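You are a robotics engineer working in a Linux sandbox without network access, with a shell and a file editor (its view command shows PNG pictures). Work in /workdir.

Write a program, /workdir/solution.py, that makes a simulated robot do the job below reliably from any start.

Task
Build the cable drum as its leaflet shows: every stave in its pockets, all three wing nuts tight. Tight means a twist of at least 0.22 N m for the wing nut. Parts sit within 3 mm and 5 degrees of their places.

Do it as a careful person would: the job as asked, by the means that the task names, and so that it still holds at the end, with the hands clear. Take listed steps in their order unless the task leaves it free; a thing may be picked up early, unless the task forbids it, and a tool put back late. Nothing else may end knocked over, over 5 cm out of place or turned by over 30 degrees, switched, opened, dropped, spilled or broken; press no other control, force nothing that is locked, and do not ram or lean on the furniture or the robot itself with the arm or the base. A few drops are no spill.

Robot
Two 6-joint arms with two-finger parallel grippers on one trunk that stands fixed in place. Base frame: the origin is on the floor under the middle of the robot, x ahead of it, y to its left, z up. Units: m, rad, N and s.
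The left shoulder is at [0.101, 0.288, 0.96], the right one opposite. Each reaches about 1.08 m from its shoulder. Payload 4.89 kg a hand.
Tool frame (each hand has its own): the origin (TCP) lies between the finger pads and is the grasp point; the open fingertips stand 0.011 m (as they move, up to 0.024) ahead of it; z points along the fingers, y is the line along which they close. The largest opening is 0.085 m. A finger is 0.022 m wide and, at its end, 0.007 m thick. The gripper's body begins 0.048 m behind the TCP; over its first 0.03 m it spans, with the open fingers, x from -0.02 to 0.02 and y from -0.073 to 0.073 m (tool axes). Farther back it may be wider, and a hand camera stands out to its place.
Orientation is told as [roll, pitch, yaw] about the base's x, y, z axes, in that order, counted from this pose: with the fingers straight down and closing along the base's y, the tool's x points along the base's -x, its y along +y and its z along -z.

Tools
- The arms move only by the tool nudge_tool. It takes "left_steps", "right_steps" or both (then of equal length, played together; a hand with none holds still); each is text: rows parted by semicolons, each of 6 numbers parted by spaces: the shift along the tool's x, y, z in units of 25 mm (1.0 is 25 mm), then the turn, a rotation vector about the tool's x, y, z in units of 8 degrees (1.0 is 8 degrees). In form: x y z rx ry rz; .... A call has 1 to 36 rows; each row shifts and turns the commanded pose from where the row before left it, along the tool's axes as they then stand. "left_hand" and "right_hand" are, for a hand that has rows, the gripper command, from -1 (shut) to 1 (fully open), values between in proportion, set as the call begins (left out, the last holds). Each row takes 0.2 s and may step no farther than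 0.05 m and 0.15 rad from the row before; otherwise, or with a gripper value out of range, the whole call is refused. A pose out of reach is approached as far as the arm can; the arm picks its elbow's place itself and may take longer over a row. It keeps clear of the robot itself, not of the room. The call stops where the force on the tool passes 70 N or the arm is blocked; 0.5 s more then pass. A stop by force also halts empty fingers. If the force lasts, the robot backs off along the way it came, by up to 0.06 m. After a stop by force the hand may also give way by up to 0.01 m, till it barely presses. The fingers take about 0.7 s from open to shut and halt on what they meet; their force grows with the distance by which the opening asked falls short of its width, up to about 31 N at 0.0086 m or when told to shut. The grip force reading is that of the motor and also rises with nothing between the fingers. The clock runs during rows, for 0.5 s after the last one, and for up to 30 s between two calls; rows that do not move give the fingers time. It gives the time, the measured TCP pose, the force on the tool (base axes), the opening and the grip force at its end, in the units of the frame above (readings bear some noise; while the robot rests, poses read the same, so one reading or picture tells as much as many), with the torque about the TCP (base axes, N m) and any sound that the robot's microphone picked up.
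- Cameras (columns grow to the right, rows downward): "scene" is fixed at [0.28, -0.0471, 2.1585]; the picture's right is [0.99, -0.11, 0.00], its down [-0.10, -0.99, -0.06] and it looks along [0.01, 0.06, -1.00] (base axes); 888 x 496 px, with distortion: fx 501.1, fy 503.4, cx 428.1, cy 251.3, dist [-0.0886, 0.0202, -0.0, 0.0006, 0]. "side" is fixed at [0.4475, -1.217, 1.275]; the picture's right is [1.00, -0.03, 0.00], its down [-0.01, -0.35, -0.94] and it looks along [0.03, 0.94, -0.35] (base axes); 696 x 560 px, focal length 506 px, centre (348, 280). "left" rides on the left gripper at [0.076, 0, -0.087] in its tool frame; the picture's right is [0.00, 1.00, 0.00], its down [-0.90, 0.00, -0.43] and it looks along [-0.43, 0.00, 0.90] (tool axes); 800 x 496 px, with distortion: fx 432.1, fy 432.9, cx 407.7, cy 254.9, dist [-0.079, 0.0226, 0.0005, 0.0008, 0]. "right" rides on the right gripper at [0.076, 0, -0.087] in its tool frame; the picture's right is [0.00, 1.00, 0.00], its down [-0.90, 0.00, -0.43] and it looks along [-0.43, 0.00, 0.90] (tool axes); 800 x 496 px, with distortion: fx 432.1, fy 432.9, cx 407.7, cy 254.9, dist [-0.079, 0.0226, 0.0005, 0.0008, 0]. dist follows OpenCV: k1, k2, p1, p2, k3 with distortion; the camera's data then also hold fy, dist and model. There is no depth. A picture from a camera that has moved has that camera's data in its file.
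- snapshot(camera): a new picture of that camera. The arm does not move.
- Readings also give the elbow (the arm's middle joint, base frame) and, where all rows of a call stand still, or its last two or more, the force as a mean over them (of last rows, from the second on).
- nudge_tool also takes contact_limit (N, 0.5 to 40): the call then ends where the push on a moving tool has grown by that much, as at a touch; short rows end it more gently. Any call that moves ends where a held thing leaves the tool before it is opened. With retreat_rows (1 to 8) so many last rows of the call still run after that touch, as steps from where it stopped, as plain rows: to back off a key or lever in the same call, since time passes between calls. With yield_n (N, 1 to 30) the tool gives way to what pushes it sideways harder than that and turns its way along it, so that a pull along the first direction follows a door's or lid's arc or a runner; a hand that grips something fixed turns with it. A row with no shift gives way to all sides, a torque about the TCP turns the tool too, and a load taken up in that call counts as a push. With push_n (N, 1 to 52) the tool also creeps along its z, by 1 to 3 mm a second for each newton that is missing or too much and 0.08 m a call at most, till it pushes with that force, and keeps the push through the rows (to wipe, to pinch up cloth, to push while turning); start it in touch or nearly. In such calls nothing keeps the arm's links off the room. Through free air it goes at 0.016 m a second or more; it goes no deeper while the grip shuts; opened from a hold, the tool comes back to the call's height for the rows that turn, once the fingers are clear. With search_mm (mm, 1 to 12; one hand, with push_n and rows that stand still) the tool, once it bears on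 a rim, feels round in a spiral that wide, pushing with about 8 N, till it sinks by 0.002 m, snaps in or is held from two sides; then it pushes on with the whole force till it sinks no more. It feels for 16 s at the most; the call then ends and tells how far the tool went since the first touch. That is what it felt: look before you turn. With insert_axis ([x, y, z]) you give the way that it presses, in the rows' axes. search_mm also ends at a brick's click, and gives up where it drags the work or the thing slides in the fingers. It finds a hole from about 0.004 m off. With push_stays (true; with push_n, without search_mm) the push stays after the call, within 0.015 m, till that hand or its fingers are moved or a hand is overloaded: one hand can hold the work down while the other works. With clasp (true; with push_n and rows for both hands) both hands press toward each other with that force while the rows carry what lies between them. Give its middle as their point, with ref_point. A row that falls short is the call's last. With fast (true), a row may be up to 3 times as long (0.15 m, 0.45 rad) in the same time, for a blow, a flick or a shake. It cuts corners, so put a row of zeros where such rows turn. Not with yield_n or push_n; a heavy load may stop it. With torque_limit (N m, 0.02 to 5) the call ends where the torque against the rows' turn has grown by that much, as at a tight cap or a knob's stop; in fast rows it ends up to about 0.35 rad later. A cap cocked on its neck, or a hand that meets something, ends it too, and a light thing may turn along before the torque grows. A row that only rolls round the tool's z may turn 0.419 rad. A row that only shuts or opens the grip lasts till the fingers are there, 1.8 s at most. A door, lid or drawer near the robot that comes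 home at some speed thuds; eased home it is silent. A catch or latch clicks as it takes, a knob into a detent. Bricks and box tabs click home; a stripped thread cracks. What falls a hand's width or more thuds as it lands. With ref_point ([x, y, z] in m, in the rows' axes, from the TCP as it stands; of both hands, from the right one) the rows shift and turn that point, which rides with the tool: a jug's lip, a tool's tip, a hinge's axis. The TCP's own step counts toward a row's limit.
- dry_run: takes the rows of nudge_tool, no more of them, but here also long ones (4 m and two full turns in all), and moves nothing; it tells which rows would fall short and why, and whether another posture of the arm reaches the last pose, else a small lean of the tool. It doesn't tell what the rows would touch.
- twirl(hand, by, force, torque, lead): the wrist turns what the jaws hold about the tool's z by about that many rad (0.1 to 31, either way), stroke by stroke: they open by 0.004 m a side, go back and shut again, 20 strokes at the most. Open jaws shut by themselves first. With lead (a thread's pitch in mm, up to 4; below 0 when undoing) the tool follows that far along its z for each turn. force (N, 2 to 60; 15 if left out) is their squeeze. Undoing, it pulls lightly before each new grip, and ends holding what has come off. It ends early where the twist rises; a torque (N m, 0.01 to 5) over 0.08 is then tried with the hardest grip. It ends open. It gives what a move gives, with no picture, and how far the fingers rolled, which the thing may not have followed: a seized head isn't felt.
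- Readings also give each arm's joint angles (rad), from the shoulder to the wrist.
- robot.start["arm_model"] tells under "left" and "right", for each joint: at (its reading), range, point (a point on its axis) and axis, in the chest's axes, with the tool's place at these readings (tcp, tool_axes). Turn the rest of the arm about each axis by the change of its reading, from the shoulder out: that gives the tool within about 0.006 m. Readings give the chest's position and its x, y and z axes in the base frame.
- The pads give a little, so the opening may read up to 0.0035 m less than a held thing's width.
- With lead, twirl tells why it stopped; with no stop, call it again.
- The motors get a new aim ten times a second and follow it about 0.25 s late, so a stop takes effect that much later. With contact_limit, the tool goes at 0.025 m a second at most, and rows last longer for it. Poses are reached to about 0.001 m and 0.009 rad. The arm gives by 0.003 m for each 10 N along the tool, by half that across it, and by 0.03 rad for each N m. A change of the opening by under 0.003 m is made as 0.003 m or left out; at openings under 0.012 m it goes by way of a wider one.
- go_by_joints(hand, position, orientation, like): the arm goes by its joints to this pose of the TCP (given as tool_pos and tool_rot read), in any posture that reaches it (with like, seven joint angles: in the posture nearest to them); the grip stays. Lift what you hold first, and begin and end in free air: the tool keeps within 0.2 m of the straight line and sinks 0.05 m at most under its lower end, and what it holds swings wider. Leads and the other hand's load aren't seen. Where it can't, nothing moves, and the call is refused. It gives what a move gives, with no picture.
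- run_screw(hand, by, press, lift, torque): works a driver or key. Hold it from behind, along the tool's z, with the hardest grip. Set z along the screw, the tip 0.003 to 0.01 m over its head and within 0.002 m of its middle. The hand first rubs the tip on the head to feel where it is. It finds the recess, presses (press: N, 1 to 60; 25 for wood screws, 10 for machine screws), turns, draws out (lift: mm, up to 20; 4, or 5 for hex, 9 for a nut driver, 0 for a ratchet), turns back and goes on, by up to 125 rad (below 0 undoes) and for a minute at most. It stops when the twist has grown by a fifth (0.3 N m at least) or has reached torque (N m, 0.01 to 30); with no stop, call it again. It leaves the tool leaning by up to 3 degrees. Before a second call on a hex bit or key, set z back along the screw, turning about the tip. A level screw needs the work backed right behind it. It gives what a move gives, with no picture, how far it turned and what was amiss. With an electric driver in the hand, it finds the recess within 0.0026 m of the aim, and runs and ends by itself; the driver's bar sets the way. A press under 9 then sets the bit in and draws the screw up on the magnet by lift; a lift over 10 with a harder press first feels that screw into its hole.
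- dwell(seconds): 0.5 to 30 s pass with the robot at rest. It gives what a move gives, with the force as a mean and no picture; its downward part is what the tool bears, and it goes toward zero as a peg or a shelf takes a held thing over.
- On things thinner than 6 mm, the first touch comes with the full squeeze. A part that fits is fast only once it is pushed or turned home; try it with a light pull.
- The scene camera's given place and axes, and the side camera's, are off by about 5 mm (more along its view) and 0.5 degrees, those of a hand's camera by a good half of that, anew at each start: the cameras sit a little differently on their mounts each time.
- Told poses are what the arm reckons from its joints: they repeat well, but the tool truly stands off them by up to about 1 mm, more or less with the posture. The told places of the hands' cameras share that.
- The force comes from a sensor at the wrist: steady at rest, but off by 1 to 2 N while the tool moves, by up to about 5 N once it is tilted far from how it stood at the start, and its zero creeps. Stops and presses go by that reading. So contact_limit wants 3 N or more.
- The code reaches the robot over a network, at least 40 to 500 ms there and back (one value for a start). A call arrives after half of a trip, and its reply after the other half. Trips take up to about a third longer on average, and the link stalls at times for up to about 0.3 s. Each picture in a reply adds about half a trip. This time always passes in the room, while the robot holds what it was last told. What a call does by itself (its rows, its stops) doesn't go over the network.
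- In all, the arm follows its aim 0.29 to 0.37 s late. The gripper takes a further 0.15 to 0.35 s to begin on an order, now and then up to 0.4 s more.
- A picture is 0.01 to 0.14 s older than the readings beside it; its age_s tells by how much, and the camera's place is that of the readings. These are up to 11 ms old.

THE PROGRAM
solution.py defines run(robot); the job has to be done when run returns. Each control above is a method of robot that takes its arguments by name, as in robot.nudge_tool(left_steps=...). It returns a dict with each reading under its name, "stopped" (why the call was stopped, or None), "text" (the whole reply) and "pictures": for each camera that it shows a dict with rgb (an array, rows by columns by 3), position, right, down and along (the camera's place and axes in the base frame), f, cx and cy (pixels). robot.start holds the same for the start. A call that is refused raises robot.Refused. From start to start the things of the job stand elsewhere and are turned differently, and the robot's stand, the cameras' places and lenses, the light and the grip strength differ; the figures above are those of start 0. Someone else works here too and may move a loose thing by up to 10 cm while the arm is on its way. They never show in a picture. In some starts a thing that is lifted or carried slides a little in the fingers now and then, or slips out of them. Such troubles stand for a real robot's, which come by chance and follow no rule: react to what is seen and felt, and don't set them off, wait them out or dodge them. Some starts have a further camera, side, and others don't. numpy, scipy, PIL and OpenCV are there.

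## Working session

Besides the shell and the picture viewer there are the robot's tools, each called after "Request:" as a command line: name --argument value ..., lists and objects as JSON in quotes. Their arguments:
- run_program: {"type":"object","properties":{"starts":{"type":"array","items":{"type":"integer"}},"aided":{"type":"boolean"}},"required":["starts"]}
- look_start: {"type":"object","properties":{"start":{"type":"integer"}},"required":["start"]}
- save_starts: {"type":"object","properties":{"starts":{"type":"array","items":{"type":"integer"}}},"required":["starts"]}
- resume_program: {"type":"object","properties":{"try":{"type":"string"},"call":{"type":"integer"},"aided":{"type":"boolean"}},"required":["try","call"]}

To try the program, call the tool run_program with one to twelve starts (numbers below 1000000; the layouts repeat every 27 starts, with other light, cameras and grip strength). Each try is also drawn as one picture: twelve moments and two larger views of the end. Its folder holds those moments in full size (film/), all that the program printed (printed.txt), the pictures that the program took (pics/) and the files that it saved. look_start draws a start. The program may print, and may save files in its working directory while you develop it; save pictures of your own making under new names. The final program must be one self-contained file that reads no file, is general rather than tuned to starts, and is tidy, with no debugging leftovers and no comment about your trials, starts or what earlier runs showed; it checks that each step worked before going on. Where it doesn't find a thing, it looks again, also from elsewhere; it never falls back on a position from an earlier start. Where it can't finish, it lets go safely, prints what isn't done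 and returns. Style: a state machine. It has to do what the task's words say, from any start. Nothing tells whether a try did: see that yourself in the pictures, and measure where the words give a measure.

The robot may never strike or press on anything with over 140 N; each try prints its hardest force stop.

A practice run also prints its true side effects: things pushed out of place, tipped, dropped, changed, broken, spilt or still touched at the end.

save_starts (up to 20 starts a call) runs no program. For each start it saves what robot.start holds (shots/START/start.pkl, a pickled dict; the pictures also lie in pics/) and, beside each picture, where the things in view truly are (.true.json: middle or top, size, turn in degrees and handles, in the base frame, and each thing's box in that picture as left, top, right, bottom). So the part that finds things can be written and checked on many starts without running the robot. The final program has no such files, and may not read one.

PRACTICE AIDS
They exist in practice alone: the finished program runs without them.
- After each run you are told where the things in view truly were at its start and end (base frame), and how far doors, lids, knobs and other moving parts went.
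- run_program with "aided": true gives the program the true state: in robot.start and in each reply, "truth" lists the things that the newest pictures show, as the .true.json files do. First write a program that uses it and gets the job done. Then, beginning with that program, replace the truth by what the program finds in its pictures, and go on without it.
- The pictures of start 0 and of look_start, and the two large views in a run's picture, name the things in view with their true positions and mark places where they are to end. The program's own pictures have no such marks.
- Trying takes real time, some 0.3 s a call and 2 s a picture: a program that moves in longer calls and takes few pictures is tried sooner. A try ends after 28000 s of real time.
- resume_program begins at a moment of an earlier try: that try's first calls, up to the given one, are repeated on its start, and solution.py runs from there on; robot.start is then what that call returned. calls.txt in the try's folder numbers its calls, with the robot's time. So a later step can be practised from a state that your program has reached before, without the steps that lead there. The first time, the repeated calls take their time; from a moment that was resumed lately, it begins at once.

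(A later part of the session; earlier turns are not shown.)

```bash
cd /workdir; ls; wc -l src/* src_019/*; ls dev; ls runs | tail -30; cat dev/cfg.py; cat dev/harness.py
```

```text
dev
pics
runs
shots
solution.py
src
src_012
src_013
src_014
src_018
src_019
start0
v
   225 src/a_geom.py
   348 src/b_vision.py
   332 src/c_bench.py
   235 src/d_world.py
   371 src/e_plan.py
   170 src/f_arm.py
   480 src/g_job.py
   223 src_019/a_geom.py
   348 src_019/b_vision.py
   332 src_019/c_bench.py
   228 src_019/d_world.py
   310 src_019/e_plan.py
   170 src_019/f_arm.py
   459 src_019/g_job.py
  4231 total
all27.py
around.py
base.py
build.py
calls.py
cfg.py
e7.py
e8.py
e9.py
fake.py
harness.py
holds.py
lib.py
mc.py
mc2.py
mc3.py
mont.py
off.py
sub.py
vis0.py
vis1.py
why.py
x_drops.py
x_nuts.py
016_start52
017_start29
017_start32
017_start37
017_start40
018_start30
018_start34
018_start41
018_start46
019_start100
019_start101
019_start102
019_start103
020_start104
020_start105
020_start106
020_start107
020_start108
020_start109
020_start110
020_start111
021_start104
021_start108
021_start110
021_start111
021_start112
021_start113
021_start114
021_start115
holds.pkl
RESUME={}
def STOP(job,state): return False


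# ======== development harness
import pickle as _pk, os as _os, time as _time, json as _json, sys as _sys, traceback as _tb
np.set_printoptions(precision=4, suppress=True, linewidth=200)
def show(p): return (p.p*1000).round(1),np.degrees(Rotation.from_matrix(p.R).as_euler('xyz')).round(1)
class Logged:
    def __init__(s, robot):
        s._r=robot; s.start=robot.start; s.n=0; s.last=robot.start; s.Refused=robot.Refused; s.pics=0
        s.f=open('log.pkl','wb'); _pk.dump(('start',{},{k:v for k,v in robot.start.items() if k!='pictures'}),s.f); s.f.flush()
    def __getattr__(s, name):
        def f(**k):
            r=getattr(s._r,name)(**k); s.n+=1
            q=dict(r); q['pictures']={c:{a:b for a,b in p.items() if a!='rgb'} for c,p in (r.get('pictures') or {}).items()}
            _pk.dump((name,k,q),s.f); s.f.flush(); s.last=r
            return r
        return f
def tell(a,tag=''):
    r=a.readings;h=a.side
    print(tag,(a.pose.p*1000).round(1),r[h+'_tool_rot'],'F',r[h+'_contact_force'],'T',r[h+'_wrist_torque'],'w',r[h+'_width'],r[h+'_finger_force'],'t',r['clock'],str(r['stopped'])[:60])
_DBG=None
def dbg(*a): print(*a,file=_DBG or _sys.stdout,flush=True)
def _plain(x):
    if isinstance(x,Pose): return ('#pose',x.p,x.R)
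    if isinstance(x,Part): return ('#part',x.kind,_plain(x.pose))
    if isinstance(x,list): return [_plain(v) for v in x]
    return x
def _unplain(x):
    if isinstance(x,tuple) and x[0]=='#pose': return Pose(x[1],x[2])
    if isinstance(x,tuple) and x[0]=='#part': return Part(x[1],_unplain(x[2]))
    if isinstance(x,list): return [_unplain(v) for v in x]
    return x
def save_job(job,state,name):
    import gzip
    d=dict(state=state.name,bench={k:_plain(v) for k,v in job.bench.__dict__.items()},arms={h:(_plain(a.mount),a.balance) for h,a in job.arms.items()},
           readings={k:v for k,v in job.arms['left'].readings.items() if k!='pictures'},job={k:v for k,v in job.__dict__.items() if isinstance(v,(int,bool))})
    _pk.dump(d,gzip.open(name,'wb',1))
def load_job(job,name):
    import gzip
    d=_pk.load(gzip.open(name,'rb'))
    job.bench.__dict__.update({k:_unplain(v) for k,v in d['bench'].items()});job.__dict__.update(d['job'])
    job.bench.cover_home=job.bench.cover_home or Pose((0.81,-0.355,0.782))
    for h,(m,b) in d['arms'].items(): job.arms[h].mount,job.arms[h].balance=_unplain(m),b
    job.arms['left'].readings.update(d['readings'])
    return State[d['state']]
def _wrap(owner,name,after):
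    f=getattr(owner,name) if owner else globals()[name]
    def g(*a,**k):
        r=f(*a,**k);after(r,*a,**k);return r
    if owner: setattr(owner,name,g)
    else: globals()[name]=g
def instrument(robot):
    n=lambda:f'[{robot.n}]'
    _wrap(None,'track',lambda r,views,shape,pose,*a,**k:_sys._getframe(2).f_code.co_name!='<genexpr>' and dbg('    ',n(),'track',_sys._getframe(2).f_code.co_name,'d',((r.pose.p-pose.p)*1000).round(1),'ang %.1f'%np.degrees(r.pose.angle_to(pose)),'sup %.2f'%r.support,r.count))
    _wrap(Arm,'check_load',lambda r,a,v:dbg('    ',n(),'held',*show(a.load.held)))
    _wrap(Arm,'feel',lambda r,a,g,*x:dbg('    ',n(),'feel',r,'off',((a.pose.p-g.p)*1000).round(1),'F',a.reading('contact_force'),'w',a.reading('width'),'load',(a.carried.p*1000).round(1) if a.load else ''))
    _wrap(Arm,'turn',lambda r,a,ang,*x,**k:dbg('    ',n(),'turn %.2f'%ang,r,'roll %.2f twist %.2f'%(a.roll,a.twist),'F',a.reading('contact_force'),'w',a.reading('width'),(a.pose.p*1000).round(1)) if ang>0 else None)
    _wrap(Bench,'move_drum',lambda r,b,p:dbg('    ',n(),'drum',*show(b.base.pose)))
    _wrap(Bench,'refit',lambda r,b,p,v:dbg('    ',n(),'refit',p.kind,'moved',((r.p-p.pose.p)*1000).round(1),'to',*show(r)))
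    _wrap(Bench,'find_nut',lambda r,b,i,v:dbg('    ',n(),'nut on bolt',((r.p-b.on_bolt(i,WASHER_T).p)*1000).round(1),show(r)[1]))
    _wrap(Bench,'find_bolt',lambda r,b,i,v:dbg('    ',n(),'tip',((r.p-b.on_bolt(i).p)*1000).round(1)))
    _wrap(Bench,'update',lambda r,b,v:dbg('    ',n(),'UPDATE',len(v),'z %.1f'%(b.z*1000),*[f"\n        {p.kind} {show(Pose(p.middle,p.pose.R))[0]} {show(p.pose)[1]}" for p in [b.base,b.cover,b.rack]+b.loose if not b.racked(p)],'\n        staves',len(b.spare('stave')),b.filled,b.covered,b.washered,b.nutted,b.snug,b.tight))
def run(robot):
    global _DBG
    import io,contextlib
    _DBG=open('debug.txt','w')
    robot=Logged(robot);instrument(robot)
    job,state=Job(robot),State.SURVEY;job.robot=robot;job.troubles=0
    if robot.start.get('clock',1)>0.5: state=load_job(job,'/workdir/runs/'+RESUME[min(RESUME,key=lambda t:abs(t-robot.start['clock']))]);job.troubles=0;RESUMED(job)
    for st in State:
        if st is not State.END:
            def guard(f):
                def g():
                    try: return f()
                    except Trouble: job.troubles+=1;raise
                    except Exception: job.troubles+=1;dbg(_tb.format_exc());print(_tb.format_exc()[-600:]);raise
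                return g
            setattr(job,st.name.lower(),guard(getattr(job,st.name.lower())))
    t0=_time.time()
    while state is not State.END and not STOP(job,state):
        t=job.plan
        if state in(State.CHOOSE,State.SURVEY): save_job(job,state,f'state_{robot.n}.gz')
        if state is not State.CHOOSE: dbg(f'[{robot.n}]',state.name,'t',job.arms['left'].readings['clock'],'real %d'%(_time.time()-t0),*((t.side,t.part.kind,*show(t.part.pose),'grasp',*show(t.grasp.tool),t.grasp.width,*(('goal',*show(t.goal)) if t.goal else ())) if state is State.PICK else (t.side,t.handle,t.site) if state is State.MOVE_BASE else (t.side,*show(t.start),*show(t.end)) if state is State.PUSH else ()))
        o=io.StringIO()
        with contextlib.redirect_stdout(o): state=job.step(state)
        if o.getvalue(): dbg('!!',f'[{robot.n}]',o.getvalue().strip());print(f'[{robot.n}]',o.getvalue().strip()[:700])
    print('t',job.arms['left'].readings['clock'],'real %d'%(_time.time()-t0))
def RESUMED(job): pass
```

```bash
cd /workdir; cat src/g_job.py
```

```text
# ---------------------------------------------------------------- the job
class State(Enum):
    SURVEY = auto()
    CHOOSE = auto()
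    MOVE_BASE = auto()
    SIGHT_BOLTS = auto()
    PUSH = auto()
    PICK = auto()
    STAGE = auto()
    SET_STAVE = auto()
    SET_COVER = auto()
    SET_WASHER = auto()
    START_NUT = auto()
    RUN_NUT = auto()
    TIGHTEN_NUT = auto()
    INSPECT = auto()
    RECOVER = auto()
    LEAVE = auto()
    REPORT = auto()
    END = auto()


BEGINS = {Transfer: State.PICK, Drag: State.MOVE_BASE, Push: State.PUSH}
BUILDS = {"stave": State.SET_STAVE, "cover": State.SET_COVER, "washer": State.SET_WASHER, "nut": State.START_NUT}
PARK = {side: Pose(flip @ (0.48, -0.42, 1.06), DOWN) for side, flip in MIRROR.items()}
# Where the hands look from, round by round: x, y, z, then heading and tilt in degrees.
ROUNDS = [{"right": [(0.68, -0.14, 1.08, 0, 0), (0.8, -0.2, 1.08, 0, 8), (0.68, -0.4, 1.08, 0, 0)],
           "left": [(0.68, 0.4, 1.08, 0, 0), (0.86, 0.36, 1.08, 0, 8), (0.82, 0.12, 1.08, 0, 15), (0.68, 0.12, 1.08, 0, 0)]},
          {"right": [(0.74, -0.46, 1.06, 20, 5), (0.86, -0.3, 1.06, 20, 15), (0.8, -0.06, 1.06, 10, 18), (0.64, -0.24, 1.06, 0, 0)],
           "left": [(0.74, 0.46, 1.06, -20, 5), (0.92, 0.3, 1.06, 0, 22), (0.76, 0.02, 1.06, -10, 10), (0.62, 0.24, 1.06, 0, 0)]},
          {"right": [(0.94, -0.36, 1.02, 150, -20), (0.9, -0.08, 1.02, 150, -20)],
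           "left": [(0.96, 0.42, 1.02, -150, -20), (0.88, 0.26, 1.02, -150, -22), (0.86, 0.06, 1.02, -150, -22)]}]
SNUG, TIGHT = 0.15, 0.3         # N m; the task asks for 0.22
LAST_ROLL = ROLL_LIMIT - 0.2
PATIENCE, TROUBLE_COST, SEARCH_COST = 400, 10, 70       # steps without progress; what a trouble and a search count for


class Job:
    def __init__(self, robot):
        readings = dict(robot.start)
        self.arms = {side: Arm(robot, side, readings) for side in MIRROR}
        self.bench = Bench()
        self.plan = None
        self.surveys = self.searches = self.progress = self.effort = 0
        self.done = False

    def step(self, state):
        """Run one state and give the next."""
        try:
            following = getattr(self, state.name.lower())()
        except Exception as trouble:
            print(f"{state.name}: {trouble}")
            self.effort += TROUBLE_COST
            following = State.REPORT if state is State.LEAVE else State.RECOVER
        self.effort += 1
        if self.bench.progress > self.progress:
            self.progress, self.effort, self.bench.failed_grasps = self.bench.progress, 0, []
        given_up = self.effort > PATIENCE and state in (State.RECOVER, State.CHOOSE)
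        return State.LEAVE if given_up else following

    # ------------------------------------------------------------ shared actions
    def travel(self, arm, goal, opening=None):
        hang = 0.0
        if arm.load:
            corners = arm.load.held(np.concatenate(PIECES[arm.load.kind]))
            hang = -min((corners @ pose.R[2]).min() for pose in [arm.pose] + arm.line(arm.pose, goal, 1))
        arm.travel(goal, self.bench.height_for(hang) if self.bench.base else PARK[arm.side].p[2], opening)

    def park(self, arm):
        if apart(arm.pose.p, PARK[arm.side].p) > 0.06:
            self.travel(arm, PARK[arm.side])

    def use(self, side):
        """This arm, with the other one out of its way."""
        for arm in self.arms.values():
            if arm.side != side:
                self.park(arm)
        return self.arms[side]

    def use_nearest(self, point):
        return self.use(min(MIRROR, key=lambda side: apart(self.arms[side].pose.p, point)))

    def look_from(self, vantages):
        views = []
        for side in vantages:
            arm, shots = self.use(side), []
            for x, y, z, yaw, tilt in vantages[side]:
                self.travel(arm, drawn_in(side, Pose((x, y, z), facing(deg(yaw), deg(tilt)))), OPEN)
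                shots.append(arm.shoot())
            if arm.mount is None:
                arm.calibrate([shot[0] for shot in shots])
            views += map(arm.view, shots)
        return views

    def look_at_drum(self, arm):
        self.travel(arm, Pose(self.bench.base.middle + EX * 0.01, DOWN).at_height(self.bench.height_for()), OPEN)
        return arm.look()

    def feel_bench(self):
        """Touch the mat with the fingertips to learn its height."""
        side = sides_by_distance(self.bench.rack.middle)[0]
        terrain = Terrain(self.bench)
        for spot in terrain.spots(side, self.bench.base.middle, 0.01):
            tool = Pose(spot + EZ * fingertip(0.02), DOWN)
            if terrain.admits(side, tool, 0.02, MARGINS[0]):
                arm = self.use(side)
                self.travel(arm, tool.raised(0.02), 0.02)
                touched = arm.feel(tool.raised(-0.01), 4, 0.002)
                z = arm.pose.p[2] - fingertip(arm.reading("width"))
                arm.move(hover(side, arm.pose))
                if touched and abs(z - spot[2]) < 0.006:
                    self.bench.z, self.bench.z_felt = z, True
                    return
        raise Trouble("the bench top could not be felt")

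    def set_down(self, arm, goal):
        """Put the load on the bench, carrying it low where the way is free, and see that it stays so."""
        above = hover(arm.side, arm.aim(goal))
        if Terrain(self.bench).lets_pass(arm.side, arm.line(arm.pose, above, 0.01), arm.load):
            arm.move(above)
        else:
            self.travel(arm, above)
        arm.check_load(arm.look())
        arm.move(drawn_in(arm.side, arm.aim(goal).raised(0.015)), step=0.015)
        arm.feel(arm.aim(goal).raised(-0.008), 5)
        part = settled(arm.load.kind, Pose([*arm.carried.p[:2], goal.p[2]], goal.R))
        if part.kind == "cover":
            self.bench.cover = part
        else:
            self.bench.loose.append(part)
        arm.move(arm.pose.raised(0.0005))
        arm.let_go()
        part.pose = self.bench.refit(part, arm.look())

    def feel_round(self, arm, goal, entry, force, spacing):
        """Lower the load toward its place again and again, keeping near where it sank most; yields how high it stops."""
        shifts, best, lowest = [ORIGIN, *ring(6) * spacing, *ring(12) * 2 * spacing], ORIGIN, np.inf
        for _ in range(14):
            shift = shifts.pop(np.argmin(apart(shifts, best) + 0.1 * apart(shifts, ORIGIN)))
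            height = arm.touch_down(goal.moved(shift), entry, force)
            yield height
            if height < lowest - 0.0006:
                best, lowest = shift, height

    def seat(self, arm, goal, entry, force, spacing):
        """Lower the load into its place. Where it stops early, it may also have slid in the fingers."""
        for _ in range(3):
            for height in self.feel_round(arm, goal, entry, force, spacing):
                if height < -0.0035:
                    raise Trouble(f"the {arm.load.kind} finds no seat")
                if height < 0.0035:
                    return
                believed = arm.carried
                arm.check_load(arm.look())
                if np.linalg.norm(arm.carried.p - believed.p) > 0.002:
                    break
            else:
                break
        raise Trouble(f"the {arm.load.kind} does not go into its place")

    def over_bolt(self, arm, index, spins):
        """Hold the load over a bolt in the first of these turns that the wrist allows; gives the load's pose on the top flange."""
        bench = self.bench
        over = bench.on_bolt(index, BOLT_OUT + 0.03)
        spin = next((a for a in spins if reachable(arm.side, arm.aim(over.spun(a)))), None)
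        if spin is None:
            raise Trouble("the bolt is out of reach")
        self.travel(arm, arm.aim(over.spun(spin)))
        view = arm.look()
        arm.check_load(view)
        return bench.find_bolt(index, view.behind(solids_of([Part(arm.load.kind, arm.carried)]), 1)).spun(spin)

    def come_round_nut(self, index, turn, opening, tips_at):
        """Bring the fingers round the nut on a bolt, turned so to its wings, with their tips at the height that tips_at gives."""
        above = Pose(self.bench.on_bolt(index, BUSH_H + 0.025 + HOVER).p, DOWN)
        arm = self.use_nearest(above.p)
        if np.linalg.norm(arm.pose.p - above.p) > 0.012:
            self.travel(arm, above, NUT_SPAN + 0.01)
        nut = self.bench.find_nut(index, arm.look())
        tools = [Pose(nut.p, facing(nut.yaw + turn + a)).at_height(tips_at(nut) + fingertip(opening - 0.01)) for a in angles(2)]
        tool = min(tools, key=lambda t: abs(posture(arm.side, t).roll + LAST_ROLL - np.pi / 2))
        arm.move(tool.at_height(arm.pose.p[2]), opening)
        arm.lower(tool)
        return arm, tool

    # ------------------------------------------------------------ states
    def survey(self):
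        """Look all over the bench, from more places as long as a part is missing."""
        bench, views, first = self.bench, [], self.surveys % 2
        self.surveys += 1
        for vantages in (ROUNDS[first], ROUNDS[1 - first], ROUNDS[2]):
            views += self.look_from(vantages)
            bench.update(views)
            if not bench.z_felt:
                self.feel_bench()
                bench.update(views)
            if bench.cover_in_the_way or all(bench.missing(kind) <= 0 for kind in ("stave", "washer", "nut")):
                break
        return State.CHOOSE

    def choose(self):
        """The next step in the leaflet's order."""
        bench = self.bench
        if bench.cover_in_the_way:
            side, cover, grasp, _ = self.plan_cover()
            self.plan = Transfer(side, cover, grasp, resting_place(bench, side, cover, grasp))
            return State.PICK
        site = building_site(bench) if len(bench.nutted) < len(BOLTS) else None
        if site is not None or not bench.covered:
            self.plan = plan_clearing(bench, bench.base.middle if site is None else site) or site is not None and plan_drag(bench, site)
            if self.plan:
                return BEGINS[type(self.plan)]
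        if len(bench.filled) < len(POCKETS):
            return self.fetch("stave")
        if not bench.covered:
            self.plan = self.plan_cover()
            return State.SIGHT_BOLTS
        if len(bench.washered) < len(BOLTS):
            return self.fetch("washer")
        if bench.nutted - bench.snug:
            return State.RUN_NUT
        if len(bench.nutted) < len(BOLTS):
            return self.fetch("nut")
        return State.TIGHTEN_NUT if bench.snug - bench.tight else State.INSPECT

    def plan_cover(self):
        transfer = plan_pick(self.bench, [self.bench.cover], self.arms)
        if transfer is None:
            self.bench.failed_grasps = []
            raise Trouble("no hand can get at the top flange")
        return transfer

    def fetch(self, kind):
        """Plan to pick a part of this kind, or first to bring one to where it can be picked. Staves out of the rack go first."""
        bench = self.bench
        parts = sorted(bench.spare(kind), key=lambda p: apart(p.middle, bench.base.middle))
        for group in ([p for p in parts if not bench.racked(p)], [p for p in parts if bench.racked(p)]):
            self.plan = plan_pick(bench, group, self.arms) or next(filter(None, (plan_freeing(bench, p) for p in group)), None)
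            if self.plan:
                return BEGINS[type(self.plan)]
        self.plan, bench.failed_grasps = plan_room(bench, parts, self.searches), []
        self.searches += 1
        self.effort += SEARCH_COST
        if self.plan is None:
            raise Trouble(f"no {kind} is in sight and in reach")
        print(f"No {kind} is in sight and in reach; the drum is drawn aside.")
        return State.MOVE_BASE

    def move_base(self):
        """Drag the base by one of its bolts."""
        bench, (side, handle, R, site) = self.bench, self.plan
        arm = self.use(side)
        self.travel(arm, drawn_in(side, Pose(bench.base.pose(handle), R).raised(0.07)), 0.034)
        if not bench.filled:
            bench.refit_base([arm.look()])
        arm.lower(Pose(bench.base.pose(handle), R))
        arm.grip(0)
        if not arm.holds(2 * BOLT_R):
            raise Trouble("the fingers missed the bolt")
        path = drag_path(bench.base.pose, handle, site)
        arm.play([Pose(pose(handle), R).at_height(arm.pose.p[2]) for pose in path[1:] + path[-1:]])
        if not arm.holds(2 * BOLT_R):
            raise Trouble("the base flange did not follow")
        arm.grip(0.034)
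        arm.move(drawn_in(side, arm.pose.raised(0.09)))
        if bench.filled:
            bench.base.pose = path[-1]
            return State.SURVEY
        views = [arm.look()]
        bench.base.pose = best_guess(views, BASE, around(path[-1], (0, 0.021, 0.003), (1, 0.021, 0.003), (5, deg(16), deg(2))), 0.003, 60)
        bench.refit_base(views)
        return State.CHOOSE

    def push(self):
        """Slide a part along with the fingertips; a survey shows where it has come to lie."""
        side, start, end = self.plan
        arm = self.use(side)
        self.bench.failed_grasps.append(start)
        self.effort += TROUBLE_COST
        self.travel(arm, hover(side, start), 0)
        arm.lower(start)
        arm.feel(end, 8, 0.005)
        arm.move(arm.pose.moved(unit(start.p - end.p) * 0.008))
        arm.rise()
        return State.SURVEY

    def sight_bolts(self):
        """The top flange will hide the bolts from the hand that carries it, so that hand looks at them first."""
        self.bench.refit_bolts([self.look_at_drum(self.use(self.plan.side))])
        return State.PICK

    def pick(self):
        """Look at the part from just above, close on it and lift it clear."""
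        bench, (side, part, grasp, goal) = self.bench, self.plan
        arm, expected = self.use(side), part.pose
        bench.failed_grasps.append(grasp.tool)
        self.travel(arm, hover(side, grasp.tool), grasp.opening)
        part.pose = bench.refit(part, arm.look())
        if np.linalg.norm(part.pose.p - expected.p) > 0.006 or part.pose.angle_to(expected) > deg(12):
            return State.CHOOSE
        tool = part.pose @ expected.inv() @ grasp.tool
        arm.lower(tool)
        if part.kind == "nut" and abs(part.roll) > 0.1 and grasp.width == NUT_SPAN:
            arm.skim(grasp.width)
        arm.grip(0)
        if not arm.holds(grasp.width, grasp.slack):
            raise Trouble(f"the fingers missed the {part.kind}")
        bench.failed_grasps.pop()
        bench.loose = [other for other in bench.loose if other is not part]
        held = tool.inv() @ part.pose
        held.p[::2] = (arm.pose.inv() @ part.pose).p[::2]       # across the pads the fingers have centred it
        arm.take_over(part.kind, held)
        arm.rise()
        return State.STAGE if goal else BUILDS[part.kind]

    def stage(self):
        """Where the top flange has lain on the drum, it may have knocked the staves."""
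        self.set_down(self.arms[self.plan.side], self.plan.goal)
        return State.SURVEY if self.plan.part.kind == "cover" else State.CHOOSE

    def set_stave(self):
        """The camera looks from the side of the ring that is still open. The full ring is checked by a survey."""
        bench, arm = self.bench, self.arms[self.plan.side]
        index = bench.next_pocket()

        def cost(flip):
            tool = arm.aim(bench.pocket(index).spun(flip))
            return abs(posture(arm.side, tool).roll) > ROLL_LIMIT - 0.15, tool.R[:, 0] @ bench.pocket(index).R[:, 0] < 0

        flip = min(angles(2), key=cost)
        self.travel(arm, drawn_in(arm.side, arm.aim(bench.pocket(index).spun(flip).at_height(bench.height_for(STAVE_L / 2)))))
        view = arm.look()
        arm.check_load(view)
        bench.refit_base([view], [Part("stave", arm.carried)])
        goal = bench.pocket(index).spun(flip)
        arm.move(arm.aim(goal.raised(0.03)), step=0.03)
        if arm.feel(arm.aim(goal.raised(0.013)), 8, 0.005):
            raise Trouble("something lies over the pocket")
        self.seat(arm, goal, 0.013, 8, 0.0015)
        bench.filled.add(index)
        arm.let_go(0.01)
        return State.CHOOSE if len(bench.filled) < len(POCKETS) else State.SURVEY

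    def set_cover(self):
        bench, arm = self.bench, self.arms[self.plan.side]
        goal = min((bench.base.pose.spun(a).raised(COVER_H) for a in angles(3)), key=arm.carried.angle_to)
        entry = BOLT_OUT + FLANGE_T + 0.004
        self.travel(arm, arm.aim(goal.raised(entry + 0.012)))
        arm.check_load(arm.look())
        self.seat(arm, goal, entry, 10, 0.0016)
        bench.covered = True
        bench.move_drum(bench.base.pose)
        arm.let_go(0.016)
        bench.refit_drum(self.look_at_drum(arm))
        return State.CHOOSE

    def set_washer(self):
        """The fingers close along the rim, clear of the bush."""
        bench, arm = self.bench, self.arms[self.plan.side]
        index = min(set(range(len(BOLTS))) - bench.washered)
        inward = heading(-BOLTS[index]) - arm.load.held.inv().yaw
        self.seat(arm, self.over_bolt(arm, index, inward + deg([0, 25, -25, 50, -50])), BOLT_OUT + 0.003, 5, 0.0015)
        bench.washered.add(index)
        arm.let_go(0.01)
        return State.CHOOSE

    def start_nut(self):
        """Feel for where the nut sinks onto the bolt's tip, and give it its first turn."""
        bench, arm = self.bench, self.arms[self.plan.side]
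        index = min(set(range(len(BOLTS))) - bench.nutted)
        spins = sorted(angles(48), key=lambda a: abs(posture(arm.side, arm.aim(bench.on_bolt(index).spun(a))).roll + LAST_ROLL - 0.05))
        on_tip = self.over_bolt(arm, index, spins).raised(BOLT_OUT)
        if arm.load.held.lean > deg(7):
            raise Trouble("the nut sits askew in the fingers")
        beside = arm.touch_down(on_tip.moved(on_tip.R[:, 0] * 0.0035), 0.003, 4)
        if abs(beside) > 0.0025 or not any(height < beside - 0.0016 for height in self.feel_round(arm, on_tip, 0.003, 4, 0.0011)):
            raise Trouble("the nut does not sink onto the bolt")
        nut = Pose(arm.carried.p, on_tip.R).raised(-0.0006)
        arm.move(arm.aim(nut))
        first = arm.roll
        way = [arm.aim(nut.spun(-a).raised(-a * PITCH / (2 * np.pi))) for a in np.arange(0.135, LAST_ROLL - first, 0.135)]
        if arm.play(way, torque_limit=0.25):
            arm.move(arm.aim(nut))
            if not arm.feel(arm.pose.raised(0.01), 6):
                raise Trouble("the nut jams on the bolt")
        bench.nutted.add(index)
        arm.let_go(0.01)
        return State.CHOOSE

    def run_nut(self):
        """Half turns by the wing tips, with the fingertips just over the bush, until the nut bears."""
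        bench, opening = self.bench, NUT_SPAN + 0.01
        index = min(bench.nutted - bench.snug)
        arm, tool = self.come_round_nut(index, np.pi / 2, opening, lambda nut: bench.on_bolt(index, BUSH_H + 0.0035).p[2])
        for _ in range(16):
            bears = arm.turn(LAST_ROLL - arm.roll, 0, torque_limit=SNUG)
            if not arm.holds(NUT_SPAN):
                raise Trouble("the fingers slipped off the wings")
            if bears:
                break
            arm.turn(-np.pi, opening)
            arm.settle(Pose(tool.p, facing(arm.pose.yaw + np.pi)), 0.0006)
        arm.let_go(0.01)
        nut = bench.find_nut(index, arm.look())
        down = nut.p[2] < bench.on_bolt(index, WASHER_T + 0.003).p[2]
        if bears and down:
            bench.snug.add(index)
        elif not bears and not down:
            print("The nut has not caught the thread.")
            bench.nutted.remove(index)
            bench.loose.append(Part("nut", nut))
        return State.CHOOSE

    def tighten_nut(self):
        """The last twist is given with the pads flat on the wings, just over the hub."""
        bench = self.bench
        index = min(bench.snug - bench.tight)
        seat = bench.on_bolt(index, WASHER_T).p[2]
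        arm, _ = self.come_round_nut(index, 0, 0.018, lambda nut: max(nut.p[2], seat) + 0.0125)
        arm.grip(0)
        if not arm.holds(WING_T):
            raise Trouble("the fingers missed the wings")
        idle, tight = arm.twist, False
        arm.turn(LAST_ROLL - 0.15 - arm.roll, step=0.14, torque_limit=TIGHT - 0.03)
        while not tight and arm.roll < LAST_ROLL and arm.holds(WING_T + 0.002, 0.006):
            arm.turn(0.12)
            tight = arm.twist - idle > TIGHT
        arm.let_go(0.014)
        if tight and bench.find_nut(index, arm.look()).p[2] > seat + 0.003:
            raise Trouble("the nut is tight before it is down")
        if tight:
            bench.tight.add(index)
        return State.CHOOSE

    def inspect(self):
        """A last look: the top flange lies on the drum, and every bolt has its washer and its nut."""
        bench = self.bench
        view = self.look_at_drum(self.use_nearest(bench.base.middle))
        bench.refit_drum(view)
        bench.update_bolts([view])
        self.done = len(bench.washered & bench.tight) == len(BOLTS)
        return State.LEAVE if self.done else State.SURVEY

    def recover(self):
        """Put down what a hand still holds and get clear; then everything is looked at anew."""
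        for arm in self.arms.values():
            if arm.load and arm.reading("width") > 0.003:
                part = Part(arm.load.kind, arm.carried)
                arm.take_over(part.kind, arm.pose.inv() @ part.pose)
                self.set_down(arm, resting_place(self.bench, arm.side, part, Grasp(arm.pose, arm.load.width, arm.load.width + 0.012)))
            elif arm.load or arm.reading("finger_force") > 5:
                arm.let_go(0.008)
            elif self.bench.base and arm.pose.p[2] < self.bench.height_for() - 0.01:
                arm.rise()
        return State.SURVEY

    def leave(self):
        """Take both hands away; what one still holds is lowered until it bears."""
        for arm in self.arms.values():
            if arm.load:
                arm.load = None
                arm.feel(arm.pose.at_height(self.bench.z), 5, 0.005)
                arm.let_go()
            self.park(arm)
        return State.REPORT

    def report(self):
        bench = self.bench
        print("The drum is built." if self.done else
              f"Not done: {9 - len(bench.filled)} staves, {1 - bench.covered} top flange, {3 - len(bench.washered)} washers "
              f"and {3 - len(bench.nutted)} nuts are not in place; {3 - len(bench.tight)} nuts are not tight.")
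        return State.END


def run(robot):
    job, state = Job(robot), State.SURVEY
    while state is not State.END:
        state = job.step(state)
```

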